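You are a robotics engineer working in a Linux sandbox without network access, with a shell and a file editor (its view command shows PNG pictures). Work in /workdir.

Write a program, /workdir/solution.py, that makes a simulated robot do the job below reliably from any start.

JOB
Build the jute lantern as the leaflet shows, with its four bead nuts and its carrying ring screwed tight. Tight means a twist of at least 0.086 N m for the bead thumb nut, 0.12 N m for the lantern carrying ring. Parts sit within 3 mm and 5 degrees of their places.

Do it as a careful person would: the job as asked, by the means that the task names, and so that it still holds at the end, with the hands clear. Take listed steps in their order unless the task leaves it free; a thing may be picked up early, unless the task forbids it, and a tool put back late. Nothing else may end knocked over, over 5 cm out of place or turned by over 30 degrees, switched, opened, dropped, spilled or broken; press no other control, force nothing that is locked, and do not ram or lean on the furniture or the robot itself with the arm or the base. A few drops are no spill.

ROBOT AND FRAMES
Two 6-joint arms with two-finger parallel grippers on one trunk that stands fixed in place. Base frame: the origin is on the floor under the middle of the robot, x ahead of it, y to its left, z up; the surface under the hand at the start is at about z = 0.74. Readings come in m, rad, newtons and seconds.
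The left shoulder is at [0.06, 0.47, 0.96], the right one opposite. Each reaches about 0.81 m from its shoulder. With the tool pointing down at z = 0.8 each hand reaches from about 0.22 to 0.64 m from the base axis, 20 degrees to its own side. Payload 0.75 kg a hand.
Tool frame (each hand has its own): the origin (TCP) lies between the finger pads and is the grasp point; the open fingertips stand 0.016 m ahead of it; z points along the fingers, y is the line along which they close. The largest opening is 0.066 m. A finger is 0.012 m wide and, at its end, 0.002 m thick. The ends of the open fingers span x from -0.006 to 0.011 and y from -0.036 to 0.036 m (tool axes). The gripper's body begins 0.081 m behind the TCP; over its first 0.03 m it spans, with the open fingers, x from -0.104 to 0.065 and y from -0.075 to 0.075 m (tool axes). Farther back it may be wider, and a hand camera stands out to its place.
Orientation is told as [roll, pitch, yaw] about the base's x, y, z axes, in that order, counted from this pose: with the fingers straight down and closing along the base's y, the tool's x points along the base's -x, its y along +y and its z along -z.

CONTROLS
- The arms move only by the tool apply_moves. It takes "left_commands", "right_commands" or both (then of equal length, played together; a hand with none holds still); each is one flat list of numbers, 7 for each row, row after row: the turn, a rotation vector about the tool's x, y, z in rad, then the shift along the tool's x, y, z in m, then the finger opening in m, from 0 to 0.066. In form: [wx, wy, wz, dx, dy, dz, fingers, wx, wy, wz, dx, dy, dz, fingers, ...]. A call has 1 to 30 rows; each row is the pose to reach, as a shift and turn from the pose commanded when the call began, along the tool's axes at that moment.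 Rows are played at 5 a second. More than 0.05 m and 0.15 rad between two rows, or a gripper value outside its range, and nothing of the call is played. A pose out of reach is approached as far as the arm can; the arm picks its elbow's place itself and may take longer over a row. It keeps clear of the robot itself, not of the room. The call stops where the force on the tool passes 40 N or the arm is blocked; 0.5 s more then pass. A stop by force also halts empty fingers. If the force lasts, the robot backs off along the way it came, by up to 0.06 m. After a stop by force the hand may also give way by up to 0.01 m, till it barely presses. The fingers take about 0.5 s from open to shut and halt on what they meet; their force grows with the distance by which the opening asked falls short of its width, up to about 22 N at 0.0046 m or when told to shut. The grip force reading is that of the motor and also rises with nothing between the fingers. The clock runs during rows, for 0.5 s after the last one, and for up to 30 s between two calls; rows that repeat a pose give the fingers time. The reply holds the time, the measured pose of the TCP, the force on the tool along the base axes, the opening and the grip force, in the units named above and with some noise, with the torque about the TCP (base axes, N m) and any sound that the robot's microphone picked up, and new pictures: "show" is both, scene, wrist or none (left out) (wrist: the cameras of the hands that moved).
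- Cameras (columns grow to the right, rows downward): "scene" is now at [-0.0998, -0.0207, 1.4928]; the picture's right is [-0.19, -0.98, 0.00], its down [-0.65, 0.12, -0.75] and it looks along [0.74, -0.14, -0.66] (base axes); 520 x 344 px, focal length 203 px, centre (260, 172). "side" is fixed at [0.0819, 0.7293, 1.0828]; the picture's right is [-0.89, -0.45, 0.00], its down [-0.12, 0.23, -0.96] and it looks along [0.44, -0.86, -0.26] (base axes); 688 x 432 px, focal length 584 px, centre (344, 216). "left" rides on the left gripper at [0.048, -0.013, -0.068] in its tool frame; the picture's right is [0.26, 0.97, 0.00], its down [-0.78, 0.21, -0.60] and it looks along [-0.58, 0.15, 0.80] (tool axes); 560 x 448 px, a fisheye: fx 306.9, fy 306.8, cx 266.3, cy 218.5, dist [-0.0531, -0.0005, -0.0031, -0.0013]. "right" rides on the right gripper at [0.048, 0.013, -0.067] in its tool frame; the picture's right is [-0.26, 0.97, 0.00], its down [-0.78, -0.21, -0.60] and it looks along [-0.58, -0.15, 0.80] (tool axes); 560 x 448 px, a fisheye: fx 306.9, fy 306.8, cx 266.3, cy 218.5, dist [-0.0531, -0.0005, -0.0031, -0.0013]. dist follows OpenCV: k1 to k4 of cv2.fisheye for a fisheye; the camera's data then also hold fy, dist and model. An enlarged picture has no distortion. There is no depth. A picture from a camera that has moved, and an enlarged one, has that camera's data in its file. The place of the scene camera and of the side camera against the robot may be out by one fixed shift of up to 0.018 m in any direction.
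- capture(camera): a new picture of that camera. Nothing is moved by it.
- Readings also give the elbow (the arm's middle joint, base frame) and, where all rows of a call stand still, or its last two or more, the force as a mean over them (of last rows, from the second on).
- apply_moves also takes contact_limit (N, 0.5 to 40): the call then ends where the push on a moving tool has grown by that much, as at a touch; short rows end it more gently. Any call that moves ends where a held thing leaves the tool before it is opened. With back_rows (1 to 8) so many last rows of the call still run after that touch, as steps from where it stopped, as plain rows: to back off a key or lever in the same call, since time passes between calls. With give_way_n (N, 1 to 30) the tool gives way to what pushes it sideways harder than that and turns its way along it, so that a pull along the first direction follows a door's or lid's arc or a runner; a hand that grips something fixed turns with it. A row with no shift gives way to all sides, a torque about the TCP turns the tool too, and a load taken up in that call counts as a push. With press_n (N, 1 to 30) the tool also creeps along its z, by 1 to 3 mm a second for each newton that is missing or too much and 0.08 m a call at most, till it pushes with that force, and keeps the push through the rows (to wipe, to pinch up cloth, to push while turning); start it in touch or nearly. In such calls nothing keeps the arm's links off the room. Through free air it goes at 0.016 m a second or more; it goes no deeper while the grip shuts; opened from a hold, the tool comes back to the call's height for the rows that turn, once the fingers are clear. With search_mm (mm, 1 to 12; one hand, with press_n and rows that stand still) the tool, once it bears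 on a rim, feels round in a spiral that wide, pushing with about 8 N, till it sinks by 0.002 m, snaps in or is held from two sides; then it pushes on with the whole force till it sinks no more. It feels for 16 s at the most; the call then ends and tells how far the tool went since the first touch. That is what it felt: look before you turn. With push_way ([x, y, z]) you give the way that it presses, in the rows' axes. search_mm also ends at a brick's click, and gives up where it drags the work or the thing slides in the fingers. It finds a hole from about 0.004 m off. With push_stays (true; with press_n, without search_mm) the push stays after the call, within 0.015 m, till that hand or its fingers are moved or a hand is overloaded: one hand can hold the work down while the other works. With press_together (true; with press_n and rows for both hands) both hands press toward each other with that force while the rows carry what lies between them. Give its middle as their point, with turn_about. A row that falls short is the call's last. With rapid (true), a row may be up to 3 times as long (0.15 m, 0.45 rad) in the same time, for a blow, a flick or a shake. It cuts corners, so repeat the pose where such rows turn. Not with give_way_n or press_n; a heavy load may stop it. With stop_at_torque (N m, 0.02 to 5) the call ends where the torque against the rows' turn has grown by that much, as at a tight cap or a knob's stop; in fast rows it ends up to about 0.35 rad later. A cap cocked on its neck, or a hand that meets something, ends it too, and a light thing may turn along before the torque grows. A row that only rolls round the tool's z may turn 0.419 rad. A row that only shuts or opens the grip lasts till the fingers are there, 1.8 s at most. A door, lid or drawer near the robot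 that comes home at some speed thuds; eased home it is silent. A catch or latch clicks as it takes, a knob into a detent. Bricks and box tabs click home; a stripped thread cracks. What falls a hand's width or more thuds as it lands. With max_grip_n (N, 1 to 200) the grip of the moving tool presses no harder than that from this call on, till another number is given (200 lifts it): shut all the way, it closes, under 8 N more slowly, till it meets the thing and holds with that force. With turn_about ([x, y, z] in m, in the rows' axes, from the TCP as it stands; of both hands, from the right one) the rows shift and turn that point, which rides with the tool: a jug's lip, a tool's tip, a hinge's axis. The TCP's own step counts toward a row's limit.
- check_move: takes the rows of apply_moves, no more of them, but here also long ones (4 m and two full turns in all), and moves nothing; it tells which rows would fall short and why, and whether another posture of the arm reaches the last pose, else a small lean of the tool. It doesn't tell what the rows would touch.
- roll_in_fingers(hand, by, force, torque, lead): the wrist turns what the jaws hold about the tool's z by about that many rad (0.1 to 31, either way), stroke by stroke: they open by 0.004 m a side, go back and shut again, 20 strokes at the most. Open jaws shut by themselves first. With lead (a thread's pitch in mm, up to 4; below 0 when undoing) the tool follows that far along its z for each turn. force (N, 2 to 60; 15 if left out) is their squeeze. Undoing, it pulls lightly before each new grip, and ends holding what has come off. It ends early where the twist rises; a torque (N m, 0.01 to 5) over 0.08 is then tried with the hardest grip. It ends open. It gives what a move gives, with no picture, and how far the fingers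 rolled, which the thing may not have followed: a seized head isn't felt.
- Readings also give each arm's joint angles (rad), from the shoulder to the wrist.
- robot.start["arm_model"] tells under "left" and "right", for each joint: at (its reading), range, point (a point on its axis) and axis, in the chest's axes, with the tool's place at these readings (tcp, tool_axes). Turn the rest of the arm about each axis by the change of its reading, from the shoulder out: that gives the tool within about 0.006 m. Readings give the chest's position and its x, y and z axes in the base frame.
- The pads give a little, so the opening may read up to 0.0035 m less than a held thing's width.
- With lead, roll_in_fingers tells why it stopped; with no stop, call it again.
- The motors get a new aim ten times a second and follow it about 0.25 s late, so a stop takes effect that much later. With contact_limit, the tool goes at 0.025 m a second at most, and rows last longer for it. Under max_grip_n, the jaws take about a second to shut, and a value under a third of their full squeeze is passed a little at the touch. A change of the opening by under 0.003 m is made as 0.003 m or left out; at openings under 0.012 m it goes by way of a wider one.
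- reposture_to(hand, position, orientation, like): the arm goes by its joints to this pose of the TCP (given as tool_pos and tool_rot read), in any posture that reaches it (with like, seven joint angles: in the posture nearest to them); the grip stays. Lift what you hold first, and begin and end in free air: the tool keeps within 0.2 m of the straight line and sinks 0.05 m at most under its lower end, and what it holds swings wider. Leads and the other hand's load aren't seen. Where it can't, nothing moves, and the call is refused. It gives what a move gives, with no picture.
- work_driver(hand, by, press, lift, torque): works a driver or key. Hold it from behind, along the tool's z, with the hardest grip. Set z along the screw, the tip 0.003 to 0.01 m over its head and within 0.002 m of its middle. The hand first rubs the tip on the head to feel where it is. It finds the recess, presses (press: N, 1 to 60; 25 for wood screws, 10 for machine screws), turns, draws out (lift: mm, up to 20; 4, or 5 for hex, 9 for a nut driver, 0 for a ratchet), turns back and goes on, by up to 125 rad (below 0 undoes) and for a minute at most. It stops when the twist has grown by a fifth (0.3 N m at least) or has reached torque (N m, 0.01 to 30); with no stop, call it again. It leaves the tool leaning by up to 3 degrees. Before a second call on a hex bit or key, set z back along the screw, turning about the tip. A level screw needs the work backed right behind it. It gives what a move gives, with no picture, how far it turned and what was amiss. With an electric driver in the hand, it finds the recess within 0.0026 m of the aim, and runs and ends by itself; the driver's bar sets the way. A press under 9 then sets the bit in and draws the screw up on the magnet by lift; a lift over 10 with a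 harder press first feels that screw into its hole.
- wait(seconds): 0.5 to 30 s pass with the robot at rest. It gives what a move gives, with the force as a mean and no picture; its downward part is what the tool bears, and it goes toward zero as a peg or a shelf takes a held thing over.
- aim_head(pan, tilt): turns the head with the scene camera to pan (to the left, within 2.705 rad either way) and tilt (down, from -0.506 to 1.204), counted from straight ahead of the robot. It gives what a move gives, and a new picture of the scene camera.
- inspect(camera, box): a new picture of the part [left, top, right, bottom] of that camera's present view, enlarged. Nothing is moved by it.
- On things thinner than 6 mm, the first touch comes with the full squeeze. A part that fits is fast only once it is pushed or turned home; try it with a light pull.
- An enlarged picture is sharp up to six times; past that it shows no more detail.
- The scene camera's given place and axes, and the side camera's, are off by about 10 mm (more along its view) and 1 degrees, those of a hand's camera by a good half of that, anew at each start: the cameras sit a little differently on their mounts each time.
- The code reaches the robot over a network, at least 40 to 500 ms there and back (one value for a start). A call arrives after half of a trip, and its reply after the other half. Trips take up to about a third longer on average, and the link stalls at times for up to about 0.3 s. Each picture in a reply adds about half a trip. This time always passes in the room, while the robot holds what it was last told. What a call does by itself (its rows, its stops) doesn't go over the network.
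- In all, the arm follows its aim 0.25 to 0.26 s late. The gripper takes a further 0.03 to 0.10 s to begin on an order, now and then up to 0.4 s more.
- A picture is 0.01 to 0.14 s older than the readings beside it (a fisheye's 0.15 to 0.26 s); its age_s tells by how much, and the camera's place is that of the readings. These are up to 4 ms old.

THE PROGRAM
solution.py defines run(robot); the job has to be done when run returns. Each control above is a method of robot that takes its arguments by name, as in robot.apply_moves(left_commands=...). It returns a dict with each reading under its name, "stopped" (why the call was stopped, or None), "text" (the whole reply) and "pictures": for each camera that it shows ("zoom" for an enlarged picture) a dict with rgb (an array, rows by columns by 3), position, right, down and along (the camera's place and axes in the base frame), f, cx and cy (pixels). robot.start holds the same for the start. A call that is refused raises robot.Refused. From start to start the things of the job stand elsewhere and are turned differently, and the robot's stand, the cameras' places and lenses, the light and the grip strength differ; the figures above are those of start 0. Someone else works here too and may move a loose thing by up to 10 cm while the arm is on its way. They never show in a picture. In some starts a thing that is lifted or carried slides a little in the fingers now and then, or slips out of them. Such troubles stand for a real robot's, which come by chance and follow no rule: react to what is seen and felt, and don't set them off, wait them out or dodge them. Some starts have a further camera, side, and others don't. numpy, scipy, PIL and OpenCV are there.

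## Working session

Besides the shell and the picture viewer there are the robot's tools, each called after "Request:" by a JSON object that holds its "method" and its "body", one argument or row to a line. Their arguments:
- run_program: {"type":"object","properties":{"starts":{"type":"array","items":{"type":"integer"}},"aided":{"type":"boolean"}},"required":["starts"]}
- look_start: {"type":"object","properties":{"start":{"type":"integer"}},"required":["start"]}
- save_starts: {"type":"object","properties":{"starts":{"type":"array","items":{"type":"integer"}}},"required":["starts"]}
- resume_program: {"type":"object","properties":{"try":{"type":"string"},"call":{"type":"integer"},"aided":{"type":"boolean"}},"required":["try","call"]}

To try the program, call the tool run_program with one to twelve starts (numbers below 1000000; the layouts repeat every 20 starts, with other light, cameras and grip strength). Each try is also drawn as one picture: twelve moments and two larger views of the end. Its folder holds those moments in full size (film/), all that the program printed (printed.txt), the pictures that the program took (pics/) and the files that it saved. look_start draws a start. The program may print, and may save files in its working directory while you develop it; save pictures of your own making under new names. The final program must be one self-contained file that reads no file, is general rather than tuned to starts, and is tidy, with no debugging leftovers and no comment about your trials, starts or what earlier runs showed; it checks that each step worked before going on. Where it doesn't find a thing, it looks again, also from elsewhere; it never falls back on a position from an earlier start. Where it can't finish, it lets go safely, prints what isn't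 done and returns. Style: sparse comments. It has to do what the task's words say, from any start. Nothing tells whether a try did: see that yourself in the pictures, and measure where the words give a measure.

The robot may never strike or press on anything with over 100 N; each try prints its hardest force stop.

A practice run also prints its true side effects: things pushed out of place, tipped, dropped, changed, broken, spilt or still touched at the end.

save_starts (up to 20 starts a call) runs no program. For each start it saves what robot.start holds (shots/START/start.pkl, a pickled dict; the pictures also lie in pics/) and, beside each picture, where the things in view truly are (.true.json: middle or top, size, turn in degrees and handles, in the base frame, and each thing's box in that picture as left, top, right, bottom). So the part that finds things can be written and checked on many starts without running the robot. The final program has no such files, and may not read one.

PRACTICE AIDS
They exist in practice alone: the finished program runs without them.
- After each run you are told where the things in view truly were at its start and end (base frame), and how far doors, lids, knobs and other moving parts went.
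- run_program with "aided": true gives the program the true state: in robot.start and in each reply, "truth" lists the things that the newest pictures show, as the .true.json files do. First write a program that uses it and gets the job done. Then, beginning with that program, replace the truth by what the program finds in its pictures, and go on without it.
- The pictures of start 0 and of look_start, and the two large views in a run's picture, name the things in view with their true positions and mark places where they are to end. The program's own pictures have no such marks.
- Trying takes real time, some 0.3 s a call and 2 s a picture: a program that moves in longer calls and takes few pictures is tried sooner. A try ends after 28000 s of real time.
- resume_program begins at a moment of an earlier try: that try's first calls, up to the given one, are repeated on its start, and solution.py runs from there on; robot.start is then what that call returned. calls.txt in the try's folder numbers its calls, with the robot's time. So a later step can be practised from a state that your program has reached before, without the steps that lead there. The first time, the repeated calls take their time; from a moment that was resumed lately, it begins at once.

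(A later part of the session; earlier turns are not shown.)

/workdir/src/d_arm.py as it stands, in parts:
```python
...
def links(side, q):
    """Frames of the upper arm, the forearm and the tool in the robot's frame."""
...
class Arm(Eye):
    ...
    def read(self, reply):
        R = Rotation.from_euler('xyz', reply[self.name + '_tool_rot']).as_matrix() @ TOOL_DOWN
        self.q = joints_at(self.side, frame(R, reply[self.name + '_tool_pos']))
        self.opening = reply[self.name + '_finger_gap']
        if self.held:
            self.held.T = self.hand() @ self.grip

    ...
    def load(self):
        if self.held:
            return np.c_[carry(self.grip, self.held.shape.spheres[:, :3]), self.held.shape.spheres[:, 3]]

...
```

```bash
cd /workdir && cat src/e_cell.py src/g_grips.py src/h_hands.py
```

```text
# ---------------------------------------------------------------- the workplace: routes and looks

HOME = vec(0.1, -0.6, 1.95, 0, 1.6, 0)


def grid(*axes):
    return [a.ravel() for a in np.meshgrid(*axes, indexing='ij')]


def found_share(result):
    return sum(share * count for share, count in result) / max(sum(count for _, count in result), 1)


class Cell:
    """Everything is kept in the kit's frame, whose origin lies on the mat under the middle of the lantern's base."""

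    def __init__(self, robot):
        self.robot, self.head = robot, Head(robot)
        self.arms = [Arm(robot, 'right'), Arm(robot, 'left')]
        self.shapes = {name: make(DIM) for name, make in MAKERS.items()}
        self.bench = Body('bench', frame(), self.shapes['bench'])
        self.base = Body('base', frame(), self.shapes['base'], spread(0.01, 0.2, 0.3, 0.02))
        self.landmarks, self.parts, self.built = [self.bench, self.base], [], []
        self.leaflet = Body('leaflet', frame(), make_leaflet())
        self.trunk = Body('trunk', frame(), make_blocks([((-300, -620, 0), (185, 620, 845)), ((-200, -120, 0), (20, 120, 1600))]))

    def stand_at(self, T):
        """Sets where the robot's own frame lies, as far as the head camera tells."""
        self.trunk.T = T
        for arm in self.arms:
            arm.footing = T
            arm.calibrate()

    def other(self, arm):
        return self.arms[1 - self.arms.index(arm)]

    def things(self):
        return self.landmarks + self.parts + [self.leaflet] + self.arms[0].bodies() + self.arms[1].bodies()

    def obstacles(self, arm, skip=(), with_other=True):
        things = [thing for thing in self.landmarks + self.parts if thing not in skip and thing is not arm.held]
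        return things + [self.leaflet, self.trunk] + (self.other(arm).bodies() if with_other else [])

    def route(self, arm, start, goal, gap, load, things, wide):
        """A joint path that keeps clear of the things, timed by how much room it has; None if there is none."""
        def room(q):
            return clearance(arm.hull(q, gap, load), things, 0.045)

        def spare(q):
            away = norm((q[:, None] - ends) * LEVERS, axis=2)
            return room(q) - np.minimum(tight - 0.3 * np.abs(tight) - MM + 7 * wide * away, wide).min(1)

        ends = np.array([start, goal])
        tight, random = room(ends), np.random.default_rng(1)
        nodes = [ends, [HOME]]
        for q, T in zip(ends, arm.hand(ends)):
            back, up = grid([0, 0.04, 0.09, 0.15], [0, 0.03, 0.07, 0.13, 0.2])
            nodes.append(arm.solve(shifted(T, np.outer(up, UP) - np.outer(back, T[:3, 2])))[1:])
            lift, fold = grid([0.07, 0.15, 0.3], [0, 0.2, 0.5])
            nodes.append(q + np.outer(lift, [0, -1, 0, 0, 0.7, 0]) + np.outer(fold, [0, -0.7, 1, 0, -0.3, 0]))
        nodes = np.concatenate(nodes)
        pairs, mix = nodes[random.integers(len(nodes), size=(2, 50))], random.random((50, 6))
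        nodes = np.r_[nodes, pairs[0] * mix + pairs[1] * (1 - mix) + random.normal(size=(50, 6)) * 0.1]
        nodes = np.r_[ends, nodes[2:][leeway(nodes[2:]) > 0]]
        nodes = nodes[np.r_[True, True, spare(nodes[2:]) > 0]]
        cost, checked = norm((nodes[:, None] - nodes) * LEVERS, axis=2) + 0.03, set()
        while len(checked) < 200:
            far, before = dijkstra(cost, indices=0, return_predecessors=True)
            if not np.isfinite(far[1]):
                break
            way = [1]
            while way[0]:
                way.insert(0, before[way[0]])
            for edge in zip(way, way[1:]):
                if edge not in checked:
                    checked.add(edge)
                    if spare(resampled(nodes[list(edge)], 0.015)).min() < 0:
                        cost[edge] = cost[edge[::-1]] = np.inf
                        break
            else:
                path = resampled(nodes[way], 0.01)
                left = np.linspace(0.01 * len(path), 0, len(path))
                pace = np.clip(np.minimum(0.9 * room(path), 0.012 + 0.5 * left), 0.008, 0.04)
                times = np.r_[0, np.cumsum(norm(np.diff(path, axis=0) * LEVERS, axis=1) / pace[1:])]
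                marks = np.linspace(0, times[-1], int(times[-1]) + 2)[1:]
                return np.stack([np.interp(marks, times, column) for column in path.T], 1)

    def travel(self, arm, goal, skip=(), rest=3):
        for wide in (0.022, 0.011, 0.005):
            path = self.route(arm, arm.q, goal, max(arm.opening, arm.gap), arm.load(), self.obstacles(arm, skip), wide)
            if path is not None:
                return arm.play(path, rest=rest)
        raise Trouble(f'the {arm.name} arm finds no free way')

    def park(self, arm):
        if np.abs(arm.q - HOME).max() > 0.1:
            self.travel(arm, HOME, rest=0)

    def in_sight(self, eye, points, things):
        """The share of the points that nothing hides from there."""
        distance = norm(points - eye, axis=1)
        return np.mean(cast(eye, unit(points - eye), things)[0] > distance)

    def viewpoint(self, arm, target, radius, wish, skip=(), near=0.14):
        """Joint angles from which the hand's camera sees the target; wish rates heading, elevation and distance."""
        heading, rise, far = grid(np.arange(-180, 180, 15) * DEG, vec(12, 22, 34, 47, 60, 72) * DEG, near + vec(0, 0.05, 0.11, 0.18, 0.27, 0.38))
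        R = pointing(heading, np.pi / 2 - rise - 0.9)
        eyes = target - far[:, None] * np.c_[np.cos(heading) * np.cos(rise), np.sin(heading) * np.cos(rise), -np.sin(rise)]
        q = arm.solve(frame(R, eyes - R @ arm.mount.p))
        cost = wish(heading, rise, far) + 0.5 * norm((q - arm.q) * LEVERS, axis=1) + np.where(leeway(q) > 0.03, 0, np.inf)
        best = np.argsort(cost)[:min(np.isfinite(cost).sum(), 120)]
        if len(best):
            best = best[clearance(arm.hull(q[best], arm.opening, arm.load()), self.obstacles(arm), 0.04) > 0.03][:40]
        points = target + radius * np.r_[circle(8), [UP]]
        things = self.obstacles(arm, skip)
        cost = [cost[k] + 2 * (1 - self.in_sight(eyes[k], points, things)) for k in best]
        return q[best[np.argmin(cost)]] if len(best) else None

    def look(self, eyes, subjects=(), spots=(), starts=12):
        """Measures the cameras' and the subjects' poses; returns how much of each subject's outline was found."""
        things, views, cameras = self.things(), [], [eye.camera() for eye in eyes]
        for eye, camera in zip(eyes, cameras):
            if eye is not self.head:
                views.append(eye.whole(camera))
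                if np.trace(camera.cov[3:, 3:]) > (4 * MM) ** 2:
                    camera.cov = 2 * camera.cov
                    fit(views[-1:], things, [camera], self.landmarks, starts=64, rounds=6)
                    camera.cov = 9 * camera.cov + spread(0.15, 0.15, 0.8, 0.8)
            for point, radius in spots:
                views += eye.close_up(camera, point, radius)
        before = self.base.T
        self.base.cov = self.base.cov + spread(0.005, 0.02, 0.04, 0.01)
        result = fit(views, things, [*cameras, self.base, *subjects], [*self.landmarks, *subjects], starts=starts)
        self.views, self.quality = views, found_share([result[mark] for mark in self.landmarks])
        if self.quality > 0.3:
            for eye, camera in zip(eyes, cameras):
                eye.saw(camera)
        for part in self.built:
            if part not in subjects:
                part.T = self.base.T @ inv(before) @ part.T
        for arm in self.arms:
            if arm.held in subjects:
                arm.take(arm.held)
        return [result[subject] for subject in subjects]

    def jostled(self, lean=0.02):
        """The base has some play in its cradle, and may have used it."""
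        self.base.cov = spread(lean, 0.5, 0.7, 0.02 + lean)

    def find_mount(self, arm):
        """Places the hand's camera against the fingers that it sees."""
        fingers = [Body('finger', at(0, way * arm.opening / 2, 0), shape) for way, shape in zip((1, -1), arm.shapes)]
        trial = Body(arm.name, arm.mount.T, cov=arm.mount.cov)
        result = fit([arm.whole(trial)], fingers, [trial], starts=64, rounds=6)
        if found_share(result.values()) > 0.6:
            arm.mount.T, arm.mount.cov = trial.T, 4 * trial.cov + spread(0.1, 0.1, 0.2, 0.2)
            arm.calibrate()
        return found_share(result.values())

# ---------------------------------------------------------------- grips, and the choice among them

TIP = vec(3.9, 0, 16) * MM
BACK_OFF = 0.035


def spins(count):
    return frame(rot_z(np.arange(count) * 2 * np.pi / count))


class Grips:
    """Ways to hold a kind of part: the hand's pose in the part's frame, the width held and the way to come from."""

    def __init__(self):
        self.T, self.away = np.zeros((0, 4, 4)), np.zeros((0, 3))
        self.width, self.spare, self.depth, self.cost = [], [], [], []

    def add(self, R, point, past, width, cost, spare=14, depth=14, away=None):
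        """The fingertips go past the point by so many mm, and open wider than the part by spare."""
        n = len(R)
        T = frame(R, np.asarray(point) * MM + R[:, :, 2] * np.reshape(past, (-1, 1)) * MM - R @ TIP)
        self.T, self.away = np.r_[self.T, T], np.r_[self.away, -R[:, :, 2] if away is None else np.tile(away, (n, 1))]
        self.width, self.spare = np.r_[self.width, np.zeros(n) + width * MM], np.r_[self.spare, np.zeros(n) + spare * MM]
        self.depth, self.cost = np.r_[self.depth, np.zeros(n) + depth * MM], np.r_[self.cost, np.zeros(n) + cost]
        return self

    def gap(self, j):
        return np.minimum(self.width[j] + self.spare[j], OPEN)


def tilts(limit, step=7):
    return np.arange(-(limit // step), limit // step + 1) * step * DEG


def make_grips():
    grips = {kind: Grips() for kind in MAKERS}
    tilt, lean = grid(tilts(63), tilts(10, 5))
    grips['socket'].add(pointing(0, tilt, lean), (0, 0, 12), 2, 50, 0.4 * tilt ** 2 + 12 * lean ** 2, spare=12)
    tilt, way = grid(tilts(63), [-1, 1])
    grips['socket'].add(pointing(0, tilt), np.outer(way, [0, 23, 0]) + [0, 0, 12], 2, 6, 1.5 + 0.4 * tilt ** 2, spare=9, away=UP)
    tilt, lean, height = grid(tilts(70), tilts(10, 5), [20, 31])
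    grips['candle'].add(pointing(0, tilt, lean), np.outer(height, UP), 2, 38, 0.4 * tilt ** 2 + 12 * lean ** 2, spare=12)
    tilt = tilts(70)
    grips['candle'].add(pointing(0, tilt), (0, 0, 46), 3, 6, 2 + 0.4 * tilt ** 2)
    heading, tilt, height = grid(np.arange(8) * 45 * DEG, tilts(77), [40, 55, 70, 85, 95])
    corner = np.abs(np.sin(2 * heading))
    grips['post'].add(pointing(heading, tilt), np.outer(height, UP), 8, 20 + 8.3 * corner,
                      0.4 * tilt ** 2 + 1.5 * corner + ((height - 75) / 60) ** 2)
    tilt, along, height = grid(tilts(84), [-30, -18, 0, 18, 30], [78, 90])
    grips['panel'].add(pointing(np.pi / 2, tilt), np.c_[0 * along, along, height], 5, 5, 0.4 * tilt ** 2 + (along / 45) ** 2, spare=11)
    tilt, way, along = grid(tilts(63), [-1, 1], [-14, 0, 14])
    grips['plate'].add(pointing(0, tilt), np.c_[along, way * 46.75, 0 * way + 3], 1, 30.3, 0.4 * tilt ** 2 + (along / 20) ** 2, away=UP)
    tilt = tilts(70)
    grips['roof'].add(pointing(0, tilt), (0, 0, 61), 2, 30, 0.4 * tilt ** 2)
    grips['nut'].add(pointing(0, tilt), (0, 0, 0), 3.5, 20.5, 0.4 * tilt ** 2)
    grips['ring'].add(pointing(np.pi / 2, tilt), (0, 0, DIM['ring_z']), 3, 2 * (DIM['ring'] + DIM['ring_t']), 0.4 * tilt ** 2)
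    return grips


TURNS = dict(socket=spins(36), candle=spins(36), post=spins(1), panel=spins(2), plate=spins(4), roof=spins(36), nut=spins(24),
             ring=spins(2))


class Stage:
    """The cost of each grip on a part at each of its poses, for one arm; room for the hand is checked on demand."""

    def __init__(self, arm, grips, poses, rise, things, spare=1.0):
        self.arm, self.grips, self.poses, self.things = arm, grips, poses, things
        self.gap = np.minimum(grips.width + grips.spare * spare, OPEN)
        T = poses[:, None] @ grips.T
        away = grips.away @ np.swapaxes(poses[:, :3, :3], 1, 2)
        self.q = np.stack([arm.solve(shifted(T, step)) for step in (0, away * BACK_OFF, away * BACK_OFF / 2, UP * rise, UP * rise / 3)])
        free = leeway(self.q).min(0)
        steady = np.abs(self.q - self.q[0]).max((0, 3)) < 1.2
        self.cost = np.where((free > 0) & steady, 0.5 * np.exp(-np.abs(free) / 0.12) + 0.03 * self.q[0, ..., 3] ** 2, np.inf)
        self.checked = ~np.isfinite(self.cost)
        self.room = np.zeros(self.cost.shape)

    def check(self, bound, count=150):
        """Checks the entries with the lowest bound on the whole plan's cost."""
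        bound = np.where(self.checked, np.inf, bound)
        k, j = np.unravel_index(np.argsort(bound, axis=None)[:min(np.isfinite(bound).sum(), count)], bound.shape)
        room = np.full(len(k), 0.012)
        for n, q in enumerate(self.q):
            live = room > 0.5 * MM
            if live.any():
                gap = self.gap[j[live]] if n < 3 else self.grips.width[j[live]]
                room[live] = np.minimum(room[live], clearance(self.arm.hull(q[k[live], j[live]], gap), self.things, 0.012))
        self.cost[k, j] += np.where(room > 0.5 * MM, 3 * np.exp(-np.abs(room) / (2 * MM)), np.inf)
        self.checked[k, j], self.room[k, j] = True, room


def cheapest(*stages, limit=np.inf):
    """The cheapest grip that serves all the stages: its cost, its index and the pose to use at each stage."""
    for _ in range(40):
        lows = [stage.cost.min(0) for stage in stages]
        total = stages[0].grips.cost + sum(lows)
        j = int(total.argmin())
        picks = [int(stage.cost[:, j].argmin()) for stage in stages]
        if not total[j] < limit:
            break
        if all(stage.checked[k, j] for stage, k in zip(stages, picks)):
            return total[j], j, picks
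        for stage, low in zip(stages, lows):
            stage.check(stage.cost + total - np.where(np.isfinite(low), low, 0))
    return np.inf, None, None

# ---------------------------------------------------------------- basic skills

class Worker(Cell):
    def __init__(self, robot):
        super().__init__(robot)
        self.grips = make_grips()

    def tune(self, arm):
        """Learns the arm's errors from a few looks at the base."""
        target, good = vec(-0.02, -0.03 * arm.side, 0.03), 0
        for n, (heading, rise) in enumerate([(35, 50), (5, 30), (85, 35), (45, 70), (50, 22), (20, 45), (70, 55), (30, 35)]):
            def wish(h, r, far):
                return 4 * wrap(h - heading * DEG * arm.side) ** 2 + 6 * (r - rise * DEG) ** 2 + 4 * far

            q = self.viewpoint(arm, target, 0.05, wish, self.landmarks, near=0.33 if n == 0 else 0.2)
            if q is None:
                continue
            arm.gap = (0.05, 0.016, OPEN, 0.03)[n % 4]
            self.travel(arm, q)
            self.look([arm], spots=[(target, 0.1)])
            good += self.quality > 0.4
            if n < 3 or np.trace(arm.mount.cov[3:, 3:]) > (2 * MM) ** 2:
                self.find_mount(arm)
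            if good == 5:
                return
        if good < 3:
            raise Trouble(f'the {arm.name} hand camera does not make out the base')

    def adjust(self, arm, goal, point, tolerance, tries=5):
        """Trims the hand until the point that it carries (given where it is to be) is within tolerance across."""
        local = carry(inv(goal), point)
        for _ in range(tries):
            hand = arm.hand()
            miss, askew = point - carry(hand, local), norm(twist_between(hand, goal)[:3])
            if norm(miss[:2]) < tolerance and abs(miss[2]) < tolerance + MM and askew < 0.8 * DEG:
                return True
            arm.slide(goal if askew > 0.5 * DEG else shifted(hand, miss))
        return False

    def spot(self, part):
        return carry(part.T, part.shape.middle), 1.15 * part.shape.radius + 4 * MM

    def pick(self, arm, part, j, turn_by, rise=0.03):
        grips, giver = self.grips[part.name], self.other(arm)
        part.T = part.T @ turn_by
        if giver.held is part:
            giver.take(part)
        away = part.T[:3, :3] @ grips.away[j]
        arm.gap = float(grips.gap(j))
        self.travel(arm, arm.solve(shifted(part.T @ grips.T[j], away * BACK_OFF)))
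        part.cov = spread(1, 3, 2.5, 1.2)
        (share, count), = self.look([arm], [part], [self.spot(part)])
        if share < 0.3 or count < 10:
            raise Trouble(f'the {part.name} is not where it was')
        T = part.T @ grips.T[j]
        near = shifted(T, away * grips.depth[j])
        arm.slide(near)
        self.adjust(arm, near, carry(near, TIP), 1.0 * MM, 3)
        arm.slide(T, 0.005, free=False)
        self.adjust(arm, T, carry(T, TIP), 1.2 * MM, 2)
        arm.set_gap(0, rest=1)
        note('grip', part.name, arm.opening / MM, grips.width[j] / MM, twist_between(T, arm.hand()) / U)
        if abs(arm.opening + MM - grips.width[j]) > 3 * MM:
            raise Trouble(f'the grip missed the {part.name}')
        arm.take(part)
        arm.grip[1, 3] = inv(grips.T[j])[1, 3]
        arm.choice = j
        if giver.held is part:
            self.let_go(giver)
        else:
            arm.slide(shifted(arm.hand(), UP * rise), 0.008, rest=3)
        part.cov = spread(2.5, 2.5, 1.5, 1.5)
        self.look([arm], [part], [self.spot(part)])

    def let_go(self, arm, spare=0.5):
        part, grips, j = arm.held, self.grips[arm.held.name], arm.choice
        away = part.T[:3, :3] @ grips.away[j]
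        arm.play([arm.q], free=False)
        arm.held = None
        arm.set_gap(grips.width[j] + spare * grips.spare[j])
        arm.slide(shifted(arm.hand(), away * BACK_OFF), 0.008, rest=3)

    def watch(self, arm, point, radius, skip):
        """Brings the idle hand's camera to see the point across the working hand's line of sight."""
        helper, way = self.other(arm), point - arm.camera().p

        def wish(heading, rise, far):
            return 1.2 * np.cos(heading - np.arctan2(way[1], way[0])) ** 2 + 4 * far + 1.5 * (rise - 0.55) ** 2

        q = self.viewpoint(helper, point, radius, wish, skip, near=0.19)
        if q is None:
            return [arm, self.head]
        self.travel(helper, q)
        return [arm, helper, self.head]

    def bring(self, arm, T, point, tolerance):
        """Trims the held part to T; point is given in the part's frame."""
        return self.adjust(arm, T @ inv(arm.grip), carry(T, point), tolerance)

    def lower(self, arm, T, step=0.003):
        """Lowers the held part toward T and tells how far above it that ended."""
        arm.slide(T @ inv(arm.grip), step, free=False)
        return arm.held.p[2] - T[2, 3]

    def enter(self, arm, goal, mouth, eyes, spots, also=(), twist=0.0):
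        """Pecks the held part into an opening that it meets at the height mouth over its goal."""
        part = arm.held
        for n in range(14):
            if n % 3 == 0:
                arm.set_gap(0, rest=1)
                for body in (part, *also):
                    body.cov = spread(1.5, 1.5, 1, 1) if body is part else spread(0.2, 1, 0.4, 0.3)
                self.look(eyes, [part, *also], spots)
            aside = 0.45 * MM * np.sqrt(n // 2) * vec(np.cos(2.4 * n), np.sin(2.4 * n), 0)
            T = shifted(goal() @ at(0, 0, 0, twist * (0, 1, -1)[n % 3]), aside)
            self.bring(arm, shifted(T, UP * (mouth + 2.5 * MM)), vec(0, 0, 0), 0.5 * MM)
            for depth in (4 * MM, 6 * MM):
                sunk = depth - self.lower(arm, shifted(T, UP * (mouth - depth)))
                note('peck', n, depth / MM, sunk / MM, twist_between(goal(), part.T) / U)
                if sunk > 2 * MM:
                    return
            self.jostled()
            arm.slide(shifted(T, UP * (mouth + 4 * MM)) @ inv(arm.grip), 0.004)
        raise Trouble(f'the {part.name} does not go in')
```

```bash
cd /workdir && cat solution.py dev/harness.py dev/plan1.py dev/lib.py; cat tools/lg
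```

```text
exec(open('/workdir/dev/harness.py').read())
def direct(w,p,Y,S,rise,arms=None):
    g=w.grips[p.name]; best=(np.inf,)
    for a in arms or w.arms:
        W=w.obstacles(a,[p],False)
        cost,j,k=cheapest(Stage(a,g,p.T@TURNS[p.name],.03,W),Stage(a,g,Y@S,rise,W,.5),limit=best[0])
        if j is not None: best=(cost,a,j,k)
    return best
def put(w,p,rel,S,mouths,also=(),rise=.03,keep=False):
    cost,a,j,k=direct(w,p,w.base.T@rel,S,mouths[0]+.008); log('PLAN',p.name,cost,a.name,j,k)
    w.park(w.other(a)); w.pick(a,p,j,TURNS[p.name][k[0]],rise)
    goal=lambda:w.base.T@rel@S[k[1]]
    for n,mouth in enumerate(mouths):
        T=shifted(goal(),UP*(mouth+.008)); pt=goal()[:3,3]+UP*mouth; rad=max(.03,norm(p.shape.corners[:,:2],axis=1).max()*1.1)
        if n==0: w.travel(a,a.solve(T@inv(a.grip)))
        else: a.slide(shifted(T,-UP*.003)@inv(a.grip),.01,False)
        eyes=w.watch(a,pt,rad*.7,[p,w.base,*also]) if n==0 else eyes
        w.enter(a,goal,mouth,eyes,[(pt,rad)],also,1.3*DEG*n)
    left=w.lower(a,shifted(goal(),-UP*.003),.008); log('seat',left/MM-3,state(w,a))
    for d in(5,7):
        left=w.lower(a,shifted(goal(),-UP*d*MM)); log('seat',left/MM-d,state(w,a))
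    w.jostled()
    if keep: return a,eyes
    w.let_go(a); p.cov=spread(1,1.5,1,2); w.look(eyes,[p],[w.spot(p)]); w.built.append(p); log('PLACED',p.name,twist_between(goal(),p.T)/U)
def setdown(w,p,a,Z):
    cost,a,j,k=direct(w,p,Z,TURNS[p.name],.03,[a]); w.park(w.other(a)); w.pick(a,p,j,TURNS[p.name][k[0]]); Z=Z@TURNS[p.name][k[1]]
    w.travel(a,a.solve(shifted(Z,UP*.015)@inv(a.grip))); log('down',w.lower(a,shifted(Z,-UP*.002))/MM-2); w.let_go(a)
def go(robot):
    w=Worker(robot); true_start(w)
    for a in w.arms: tune(w,a); w.park(a)
    checkpoint(w,'tuned')
    setdown(w,P(w,'socket')[0],w.arms[1],at(-.135,.07 if START%20==10 else -.04,0))
    put(w,P(w,'socket')[0],at(0,0,.013),TURNS['socket'],[.005])
    put(w,P(w,'candle')[0],at(0,0,.016),TURNS['candle'],[.015]); checkpoint(w,'candle')
    po=P(w,'post'); posts={}
    for k,p in ((0,po[2]),(3,po[0]),(1,po[3]),(2,po[1])): put(w,p,at(CORNERS[k][0]*.046,CORNERS[k][1]*.046,.013,np.pi+k*np.pi/2),spins(1),[.128,.005]); posts[k]=p
    checkpoint(w,'posts')
    pa=P(w,'panel'); f=lambda l,s:[p for p in pa if p.label==l and p.p[1]*s>0][0]
    for p,T,ks in ((f('rosette',-1),at(.046,0,.018),(0,3)),(f('rosette',1),at(-.046,0,.018),(1,2)),(f('lattice',-1),at(0,-.046,.018,np.pi/2),(2,3))): put(w,p,T,spins(2),[.101],[posts[k] for k in ks])
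    checkpoint(w,'panels')
    put(w,P(w,'plate')[0],at(0,0,.119),spins(4),[.022],rise=.02); checkpoint(w,'plate')
run=guarded(go)
exec(open('/workdir/dev/plan1.py').read().split("if __name__")[0])
import traceback
cv2.setNumThreads(1)
START=int(os.getcwd().split('start')[-1].split('_')[0]) if 'start' in os.getcwd() else 0
LOG=open('log.txt','w',buffering=1) if 'runs' in os.getcwd() else sys.stdout
STATE=dict(calls=0,t=0,looks=0)
U=np.r_[[DEG]*3,[MM]*3]
def log(*a):
    print(f'[{STATE["calls"]} {STATE["t"]:.0f}s]',*[f'{x:.2f}' if isinstance(x,(float,np.floating)) else x for x in a],file=LOG)
note=log
SERVO=[]
_send=Arm.send
def send(self,commands,gap):
    q,c=self.q,self.command
    try: _send(self,commands,gap)
    finally: SERVO.append((STATE['calls'],self.name,q,c,commands[-6:],len(commands),self.q,self.lag.copy(),gap,sys._getframe(2).f_code.co_name,sys._getframe(3).f_code.co_name))
Arm.send=send
class Spy:
    def __init__(s,robot): s.r=robot; s.start=robot.start; s.Refused=robot.Refused; s.last=robot.start
    def __getattr__(s,k):
        f=getattr(s.r,k)
        def g(**kw):
            r=f(**kw); STATE['calls']+=1
            if 'time_s' in r: STATE['t']=r['time_s']
            if 'left_tool_pos' in r: s.last=r
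            if r.get('stopped'): log('STOPPED',r['stopped'])
            for line in r.get('text','').split('\n'):
                if k not in('capture','inspect','aim_head') and not line.startswith(('left','right','time_s','chest','head','stopped')) and line.strip(): log('TEXT',line[:200])
            return r
        return g
def pose_text(T): return f'p{T[:3,3]/MM} lean{np.r_[T[:2,2]/DEG]} yaw{yaw_of(T)/DEG:.1f}'
_look=Cell.look
def look(self,eyes,subjects=(),*a,**k):
    before=[e.camera().T for e in eyes]; was=[s.T for s in subjects]; t=time.process_time()
    r=_look(self,eyes,subjects,*a,**k); STATE['looks']+=1; n=STATE['looks']
    log(f'look{n}',f'q={self.quality:.2f}',*[f'{e.name[0]}{twist_between(T,e.camera().T)/U}' for e,T in zip(eyes,before)],'base',twist_between(frame(),self.base.T)[2:5]/U[2:5],f'{time.process_time()-t:.1f}s')
    for s,T,x in zip(subjects,was,r): log('   ',s.name,f'{x[0]:.2f}/{x[1]}',pose_text(s.T),'d',twist_between(T,s.T)/U)
    if self.views:
        os.makedirs('looks',exist_ok=True); W=self.things()
        sheet([overlay(v,W,self.landmarks+list(subjects),spacing=9) for v in self.views],f'looks/{n:03d}.jpg',min(3,len(self.views)))
    return r
Cell.look=look
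def true_start(w):
    for a in w.arms: a.sync(HOME)
    B=trueB(START)
    pic=w.robot.aim_head(pan=float(np.arctan2(B[1],B[0]+.1)),tilt=0.86)['pictures']['scene']
    w.stand_at(at(*-B)); w.parts=true_parts(w,START)
    cam=Body('scene',shifted(given_pose(pic),-B),cov=spread(1,1,15,15))
    fit([View(pic,cam)],w.things(),[cam],w.landmarks+w.parts,starts=64,rounds=6); cam.cov=cam.cov*9+spread(.1,.1,1,1); w.head.pose=cam
    w.look([w.head],spots=[(vec(0,y,.03),.13) for y in(-.28,0,.28)])
    w.stand_at(w.head.pose.T@inv(given_pose(pic)))
    log('footing',twist_between(at(*-B),w.trunk.T)/U)
def tune(w,a):
    w.tune(a); log(a.name,'errors',a.errors/np.r_[[DEG]*9,[MM]*3,[DEG]*3,[MM]*3],'mount',twist_between(a.given_mount,a.mount.T)/U)
def P(w,kind): return [p for p in w.parts if p.name==kind]
def guarded(go):
    def run(robot):
        try: go(Spy(robot))
        except Exception: traceback.print_exc(file=LOG); print(traceback.format_exc()[-200:])
        pickle.dump(SERVO,open('servo.pkl','wb')); print('calls',STATE['calls'],'robot s',STATE['t'],'cpu',round(time.process_time()))
    return run

def state(w,a): r=w.robot.last; return f"gap {r[a.name+'_finger_gap']*1e3:.1f} F {r[a.name+'_finger_force']} f {np.array(r[a.name+'_ft_force'])} m {np.array(r[a.name+'_moment'])}"
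def checkpoint(w,name):
    r=w.robot; views=w.views; w.views=None; objs=[w,w.head,*w.arms]
    for o in objs: o.robot=None
    import types
    def dump(o):
        if isinstance(o,(Body,Eye,Cell)): return o
    sh={id(s):k for k,s in w.shapes.items()}
    class Pk(pickle.Pickler):
        def persistent_id(self,o):
            if isinstance(o,Shape) and id(o) in sh: return ('shape',sh[id(o)])
            if isinstance(o,type) and o.__name__ in globals() and globals()[o.__name__] is o and o.__module__ not in('numpy',): return ('class',o.__name__)
    g=w.grips; w.grips=None
    Pk(open(f'ck_{name}_{STATE["calls"]}_{STATE["t"]:.1f}.pkl','wb')).dump((w,dict(STATE))); w.grips=g; w.views=views
    for o in objs: o.robot=r
    log('CHECKPOINT',name)
def restore(robot):
    t=robot.start['time_s']
    if t<1: return None,None
    f=[f for f in sorted(glob.glob(f'/workdir/runs/*_start{START}*/ck_*_*_*.pkl')) if abs(float(f[:-4].split('_')[-1])-t)<.35][-1]; log('restore',f,t)
    S={k:m(DIM) for k,m in MAKERS.items()}
    class Un(pickle.Unpickler):
        def persistent_load(self,p): return S[p[1]] if p[0]=='shape' else globals()[p[1]]
    w,st=Un(open(f,'rb')).load(); STATE.update(st); w.grips=make_grips()
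    for o in (w,w.head,*w.arms): o.robot=robot
    return w,os.path.basename(f).split('_')[1]
exec(open('/workdir/dev/lib.py').read())
def true_parts(cell,n):
    B=trueB(n); P=[]
    for t in truth(n):
        c=np.array(t['centre'])-B; y=t['yaw']*DEG; nm=t['name']; R=rot_z(y)@rot_y(t['tilt']*DEG)
        kind=[k for k in('post','panel','plate','roof','socket','candle','nut') if k in nm][0]
        h=dict(post=53,panel=49,plate=4,roof=38.5,socket=9,candle=28.5,nut=0)[kind]*MM
        if kind=='panel': R=EYE
        b=Body(kind,frame(R,c-R[:,2]*h),cell.shapes[kind],spread(.5,2,1.5,1)); b.label=nm.split()[0]; P.append(b)
    return P
def mock(n):
    class R: start=pickle.load(open(f'/workdir/shots/{n}/start.pkl','rb'))
    c=Cell(R); c.stand_at(at(*-trueB(n))); c.parts=true_parts(c,n)
    for a in c.arms: a.q=HOME
    return c
if __name__=='__main__':
  G=make_grips()
  for n in map(int,sys.argv[1:]):
    c=mock(n); P=lambda k:[p for p in c.parts if p.name==k]; print('layout',n,trueB(n)[:2])
    steps=[(P('socket')[0],at(0,0,.013),TURNS['socket'],.02),(P('candle')[0],at(0,0,.016),TURNS['candle'],.025)]
    po=P('post')
    for k,p in ((0,po[2]),(3,po[0]),(1,po[3]),(2,po[1])): steps.append((p,at(CORNERS[k][0]*.046,CORNERS[k][1]*.046,.013,np.pi+k*np.pi/2),spins(1),.135))
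    pa=P('panel'); f=lambda l,s:[p for p in pa if p.label==l and p.p[1]*s>0][0]
    for p,T in ((f('rosette',-1),at(.046,0,.018)),(f('rosette',1),at(-.046,0,.018)),(f('lattice',1),at(0,.046,.018,np.pi/2)),(f('lattice',-1),at(0,-.046,.018,np.pi/2))): steps.append((p,T,spins(2),.105))
    steps.append((P('plate')[0],at(0,0,.119),spins(4),.026))
    for (i,j),p in zip(CORNERS,P('nut')): steps.append((p,at(i*.046,j*.046,.1345),TURNS['nut'],.02))
    steps.append((P('roof')[0],at(0,0,.119),TURNS['roof'],.04))
    for p,Y,S,rise in steps:
        t=time.time(); g=G[p.name]; out=[]
        def d(s,j,k):
            T=s.poses[k]@g.T[j]; z=T[:3,2]; return f'[h{np.arctan2(T[0,1]*-1,T[1,1])/DEG:.0f} t{np.arccos(-z[2])/DEG:.0f} r{s.room[k,j]/MM:.1f}]'
        for a in c.arms:
            W=c.obstacles(a,[p],False)
            s1=Stage(a,g,p.T@TURNS[p.name],.03,W); s2=Stage(a,g,Y@S,rise,W,.5)
            cost,j,k=cheapest(s1,s2)
            if j is not None: out.append(f'{a.name[0].upper()} {cost:.1f} w{g.width[j]/MM:.0f} {d(s1,j,k[0])}{d(s2,j,k[1])}')
            else:
                r=[cheapest(s) for s in(s1,s2)]
                out.append(a.name[0]+' '+' '.join('-' if j is None else f'({cost:.1f} w{g.width[j]/MM:.0f}{d(s,j,k[0])})' for s,(cost,j,k) in zip((s1,s2),r)))
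        print(f'{p.name:7}',(p.p[:2]/MM).round(),(Y[:2,3]/MM).round(),' | '.join(out),f'{time.time()-t:.1f}s')
        p.T=Y
import glob,os,pickle,sys,time,json
os.environ['OPENBLAS_NUM_THREADS']='1'
for _f in sorted(glob.glob('/workdir/src/*.py')): exec(compile(open(_f).read(),_f,'exec'))
np.set_printoptions(precision=2,suppress=True,linewidth=200)
def overlay(view,things,wanted=None,scale=1.0,spacing=4):
    e=visible_edges(view,things,wanted or things,spacing)
    im=cv2.resize(view.rgb,None,fx=scale,fy=scale,interpolation=cv2.INTER_CUBIC).copy()
    for u in (e['uv']+.5)*scale-.5: cv2.circle(im,tuple(np.round(u*16).astype(int)),12,(255,0,255),-1,cv2.LINE_AA,4)
    return im
def sheet(ims,out,cols=3,labels=None):
    h=max(m.shape[0] for m in ims);w=max(m.shape[1] for m in ims)
    W=np.zeros((h*((len(ims)+cols-1)//cols),w*cols,3),np.uint8)
    for i,m in enumerate(ims):
        m=np.ascontiguousarray(m).copy()
        if labels: cv2.putText(m,str(labels[i]),(4,16),0,.55,(255,255,0),1,cv2.LINE_AA)
        W[h*(i//cols):h*(i//cols)+m.shape[0],w*(i%cols):w*(i%cols)+m.shape[1]]=m
    cv2.imwrite(out,W[...,::-1])
PL=[(0.54,0.145),(0.59,0.145),(0.59,0.145),(0.54,-0.005),(0.49,0.095),(0.54,0.045),(0.54,0.095),(0.54,-0.005),(0.59,0.095),(0.54,0.045),(0.49,-0.005),(0.49,-0.005),(0.54,0.145),(0.54,0.045),(0.54,0.095),(0.54,0.145),(0.59,0.045),(0.49,0.195),(0.49,0.045),(0.54,0.045)]
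def trueB(n): return np.array([PL[n%20][0]-.035,PL[n%20][1]-.19,.749])
def truth(n):
    seen={}
    for f in glob.glob(f'/workdir/shots/{n%20}/pics/*.true.json'):
        for t in json.load(open(f))['things']: seen[(t['name'],tuple(t['centre']))]=t
    return [seen[k] for k in sorted(seen)]
#!/bin/bash
# lg RUN [from-pattern] [n]  : condensed log
sed -n "/${2:-CHECKPOINT}/,\$p" /workdir/runs/$1/log.txt | grep -v -E '^\s+(File|\^|~|raise|w\.|self\.|arm\.|return|try)' | sed -E 's/\[ +/[/g; s/ +/ /g' | cut -c1-${W:-170} | head -${3:-80}
```

```bash
cd /workdir && grep -n "PLAN\|PLACED\|STOPPED" runs/010_start30/log.txt | cut -c1-160; tail -45 runs/010_start30/log.txt | sed -E 's/\[ +/[/g; s/ +/ /g' | cut -c1-220; ls runs/010_start30 runs/010_start30/looks | tail -30
```

```text
22:[67 131s] PLAN socket 0.91 right 52 [13, 9]
36:[107 211s] PLACED socket [ 0.04  0.1  -0.16  1.    0.15 -0.8 ]
37:[107 211s] PLAN candle 0.20 right 105 [25, 27]
51:[147 288s] PLACED candle [-0.23 -0.91 -0.11  1.17  1.35 -0.18]
53:[147 288s] PLAN post 0.11 right 752 [0, 0]
70:[190 361s] PLACED post [ 0.04 -0.11 -0.03  0.44  0.13 -0.71]
71:[190 361s] PLAN post 0.09 right 747 [0, 0]
88:[240 443s] PLACED post [-0.01 -0.07  0.17 -0.03  0.36 -0.68]
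89:[240 443s] PLAN post 0.11 right 287 [0, 0]
106:[284 518s] PLACED post [ 0.08  0.06  0.31 -0.48  0.01 -1.61]
107:[284 518s] PLAN post 0.08 right 57 [0, 0]
116:[310 579s] STOPPED stopped in row 13 (right hand): the force on the tool passed its limit at 60 N (the readings are from after the stop); the commanded pose
[245 465s] post 0.76/95 p[-130.19 200.11 0.4 ] lean[0.05 -0.21] yaw89.9 d [0.21 0.05 -0.12 -0.19 0.11 0.4 ]
[248 469s] grip post 19.20 20.00 [-0.02 0. 0.07 -0.16 -0.55 -0.49]
[250 472s] look33 q=0.83 r[0. 0. -0. 0.01 -0.03 0.06] base [0.01 0.77 0.54] 0.1s
[250 472s] post 0.79/103 p[-130.42 199.75 31.99] lean[0.11 -1. ] yaw89.8 d [0.64 0.08 -0.06 0.2 0.58 0.77]
[260 492s] look34 q=0.75 r[0.01 -0.03 -0.01 0.08 -0.01 -0.07] l[0.03 0.01 0.02 0.08 0.11 -0.06] s[0. 0.01 -0. 0.08 0.05 0.22] base [0.01 0.7 0.69] 0.4s
[260 492s] post 0.81/512 p[-45.63 46.11 145.32] lean[0.2 -0.38] yaw-89.8 d [0.58 -0.12 0.36 0.23 0.47 -1.81]
[262 497s] peck 0 4.00 3.62 [0.01 -0.3 0.25 -0.81 -0.68 124.38]
[269 501s] look35 q=0.73 r[-0.01 0.03 -0. -0.03 0.02 0.02] l[0.02 -0. -0. -0. 0.27 -0.01] s[0. 0. 0. 0.04 0.02 -0.02] base [0.07 0.52 0.72] 0.7s
[269 501s] post 0.69/513 p[-47.05 47.05 22.95] lean[1.19 -0.22] yaw-90.1 d [-0.1 1.14 -0.2 -1.81 -0.01 -1.63]
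[274 510s] peck 0 4.00 3.33 [-0.09 -0.16 0.05 -0.54 0.05 1.67]
[275 511s] seat -2.04 gap 19.2 F 33.0 f [0.9 0.8 2.5] m [-0.19 0.13 0.02]
[276 512s] seat -6.24 gap 19.2 F 33.1 f [-0.5 -0.8 1.9] m [-0.21 0.18 0.02]
[277 513s] seat -6.74 gap 19.2 F 33.3 f [8.2 6.7 -2.7] m [-0.15 0.18 0.03]
[284 518s] look36 q=0.76 r[-0. -0.01 -0. -0.03 -0.01 0. ] l[-0. 0.01 0. 0.01 0.16 -0.03] s[-0. 0. -0. -0.01 -0.02 0.08] base [0.16 0.63 0.14] 0.4s
[284 518s] post 0.76/380 p[-45.97 46.02 11.48] lean[0.12 -0.06] yaw-89.5 d [0.22 -0.01 0.34 0.07 -0.04 5.74]
[284 518s] PLACED post [0.08 0.06 0.31 -0.48 0.01 -1.61]
[284 518s] PLAN post 0.08 right 57 [0, 0]
[289 542s] look37 q=0.78 r[-0. 0.01 0.01 -0.12 -0. -0.06] base [0.16 0.64 0.14] 0.1s
[289 542s] post 0.68/110 p[-130.19 -135.44 -0.23] lean[-0.03 0.1 ] yaw89.9 d [-0.1 -0.03 -0.08 -0.19 -0.44 -0.23]
[295 550s] grip post 19.20 20.00 [-0.14 0.03 -0.14 -0.76 -0.7 1.58]
[297 552s] look38 q=0.78 r[-0. -0. 0. -0.01 -0.01 -0.01] base [0.16 0.64 0.14] 0.2s
[297 552s] post 0.74/109 p[-129.38 -135.06 30.57] lean[-0.72 0.04] yaw89.4 d [0.15 -0.75 -0.3 0.85 0.2 0.57]
[306 570s] look39 q=0.75 r[-0.01 -0.01 -0.01 0.01 -0.08 0.03] l[-0. -0.01 0.02 -0.09 -0.23 0.01] s[-0. 0.01 -0. 0.11 0.09 0.1 ] base [0.15 0.46 0.22] 0.6s
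[306 570s] post 0.84/573 p[-45.84 -45.87 148.3 ] lean[0.2 -0.26] yaw0.1 d [0.2 0.12 -0.06 -0. -0.09 -0.01]
[309 576s] peck 0 4.00 5.42 [-0.22 0.14 0.06 -0.75 -0.83 122.58]
[310 579s] STOPPED stopped in row 13 (right hand): the force on the tool passed its limit at 60 N (the readings are from after the stop); the commanded pose is now the measured one
[310 579s] TEXT stops so far: 1, the hardest at 60 N
Traceback (most recent call last):
 File "<string>", line 58, in run
 File "solution.py", line 36, in go
 for k,p in ((0,po[2]),(3,po[0]),(1,po[3]),(2,po[1])): put(w,p,at(CORNERS[k][0]*.046,CORNERS[k][1]*.046,.013,np.pi+k*np.pi/2),spins(1),[.128,.005]); posts[k]=p
 ~~~^^^^^^^^^^^^^^^^^^^^^^^^^^^^^^^^^^^^^^^^^^^^^^^^^^^^^^^^^^^^^^^^^^^^^^^^^^^^^^^^^^^^^^^^^
 File "solution.py", line 16, in put
 else: a.slide(shifted(T,-UP*.003)@inv(a.grip),.01,False)
 ~~~~~~~^^^^^^^^^^^^^^^^^^^^^^^^^^^^^^^^^^^^^^^^^^^
 File "/workdir/src/d_arm.py", line 208, in slide
 self.play(path, free, rest)
 ~~~~~~~~~^^^^^^^^^^^^^^^^^^
 File "/workdir/src/d_arm.py", line 193, in play
 self.send(np.array([self.q - self.trail(self.q, 0.7 * ways[0])] + commands + commands[-1:] * rest), self.gap)
 ~~~~~~~~~^^^^^^^^^^^^^^^^^^^^^^^^^^^^^^^^^^^^^^^^^^^^^^^^^^^^^^^^^^^^^^^^^^^^^^^^^^^^^^^^^^^^^^^^^^^^^^^^^^^^
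 File "<string>", line 15, in send
 File "/workdir/src/d_arm.py", line 185, in send
 raise Trouble(f'the {self.name} arm was stopped: {reply["stopped"]}')
<run_path>.Trouble: the right arm was stopped: stopped in row 13 (right hand): the force on the tool passed its limit at 60 N (the readings are from after the stop); the commanded pose is now the measured one
010.jpg
011.jpg
012.jpg
013.jpg
014.jpg
015.jpg
016.jpg
017.jpg
018.jpg
019.jpg
020.jpg
021.jpg
022.jpg
023.jpg
024.jpg
025.jpg
026.jpg
027.jpg
028.jpg
029.jpg
030.jpg
031.jpg
032.jpg
033.jpg
034.jpg
035.jpg
036.jpg
037.jpg
038.jpg
039.jpg
```

View /workdir/runs/010_start30/looks/039.jpg

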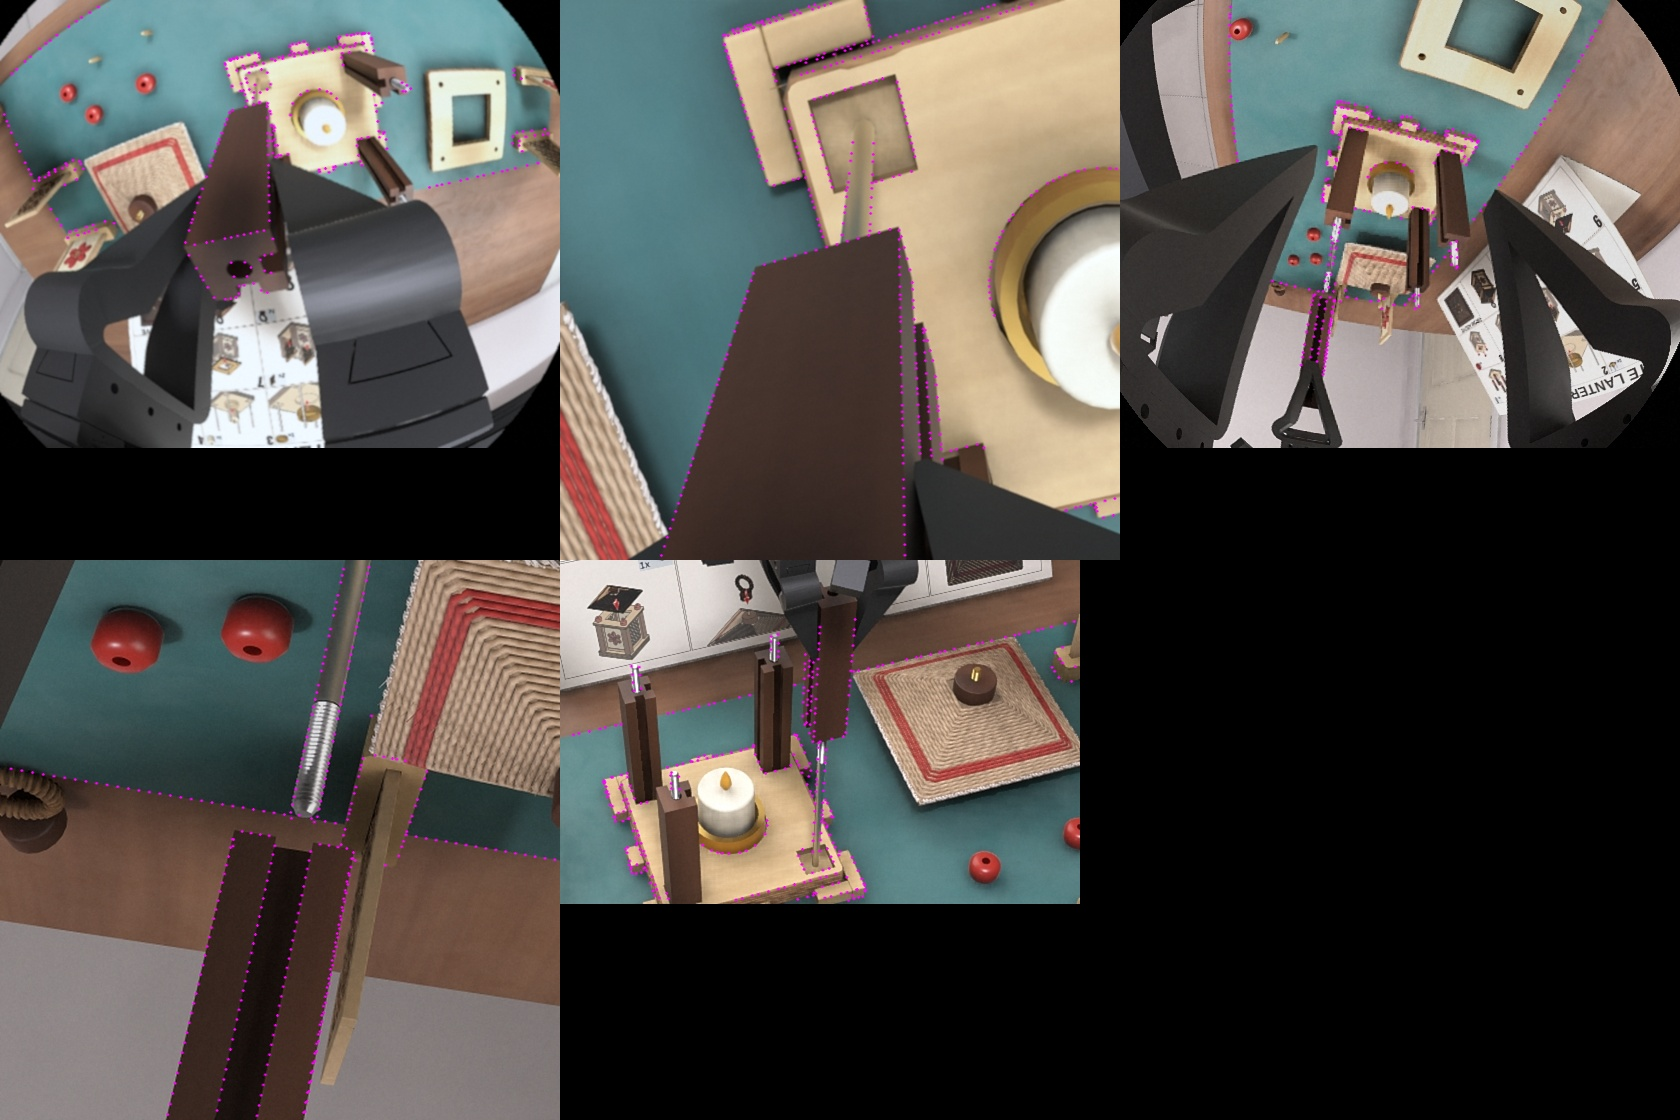

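```bash
cd /workdir && ls runs/010_start30 runs/010_start30/film runs | head -90; python3 - <<'E'
import pickle,numpy as np
np.set_printoptions(precision=1,suppress=True,linewidth=200)
exec(open('/workdir/dev/lib.py').read())
S=pickle.load(open('runs/010_start30/servo.pkl','rb'))
for s in S[-5:]:
    n,name,q0,c0,cmds,L,q1,lag,gap,f1,f2=s
    print(n,name,f1,f2,L); print(' q0',q0/DEG,' q1',q1/DEG, 'cmd',cmds[-1]/DEG)
    print(' p0',links(1,q0)[2][:3,3]/MM,'p1',links(1,q1)[2][:3,3]/MM,'cmd',links(1,cmds[-1])[2][:3,3]/MM)
E
```

```text
runs:
002_start0
003_start0
004_start0
004_start1
004_start2
005_start0
005_start10
005_start17
005_start4
006_start20
006_start21
006_start30
006_start38
007_start20
007_start21
008_start30
008_start31
009_start30
009_start31
009_start50
010_start30
010_start31

runs/010_start30:
calls.txt
ck_candle_147_288.1.pkl
ck_tuned_50_85.4.pkl
film
film.png
log.txt
looks
pics
printed.txt
servo.pkl
solution.py

runs/010_start30/film:
00_0s.png
01_24s.png
02_51s.png
03_71s.png
04_99s.png
05_140s.png
06_193s.png
07_256s.png
08_324s.png
09_380s.png
10_479s.png
11_580s.png
301 right enter put 2
 q0 [31.81 13.28 88.73  2.36 78.41 32.33]  q1 [31.81 13.27 88.72  2.36 78.43 32.33] cmd [31.85 13.27 87.64  2.18 78.91 32.44]
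 p0 [ 411.8 -242.3  976.3] p1 [ 411.8 -242.3  976.4] cmd [ 414.67 -240.89  981.96]
307 right slide adjust 2
 q0 [31.81 13.27 88.72  2.36 78.43 32.33]  q1 [31.82 13.62 89.3   2.33 77.87 32.25] cmd [31.66 13.47 89.41  2.27 77.4  32.4 ]
 p0 [ 411.8 -242.3  976.4] p1 [ 411.3 -242.7  970.9] cmd [ 412.99 -243.27  971.42]
308 right slide adjust 2
 q0 [31.82 13.62 89.3   2.33 77.87 32.25]  q1 [31.81 13.86 88.96  2.33 77.98 32.25] cmd [31.67 13.78 87.88  2.23 78.48 32.36]
 p0 [ 411.3 -242.7  970.9] p1 [ 412.4 -242.1  970.9] cmd [ 415.82 -241.54  976.94]
309 right slide lower 3
 q0 [31.81 13.86 88.96  2.33 77.98 32.25]  q1 [32.01 13.93 90.23  1.94 76.53 32.49] cmd [32.21 12.66 90.2   1.81 76.24 32.73]
 p0 [ 412.4 -242.1  970.9] p1 [ 411.5 -242.5  963.8] cmd [ 411.81 -241.18  973.22]
310 right slide put 13
 q0 [32.01 13.93 90.23  1.94 76.53 32.49]  q1 [31.56 17.28 98.37  1.74 61.55 31.88] cmd [ 31.85  22.33 100.79   2.2   57.09  32.24]
 p0 [ 411.5 -242.5  963.8] p1 [ 420.5 -242.3  899.5] cmd [ 413.19 -243.    851.31]
```

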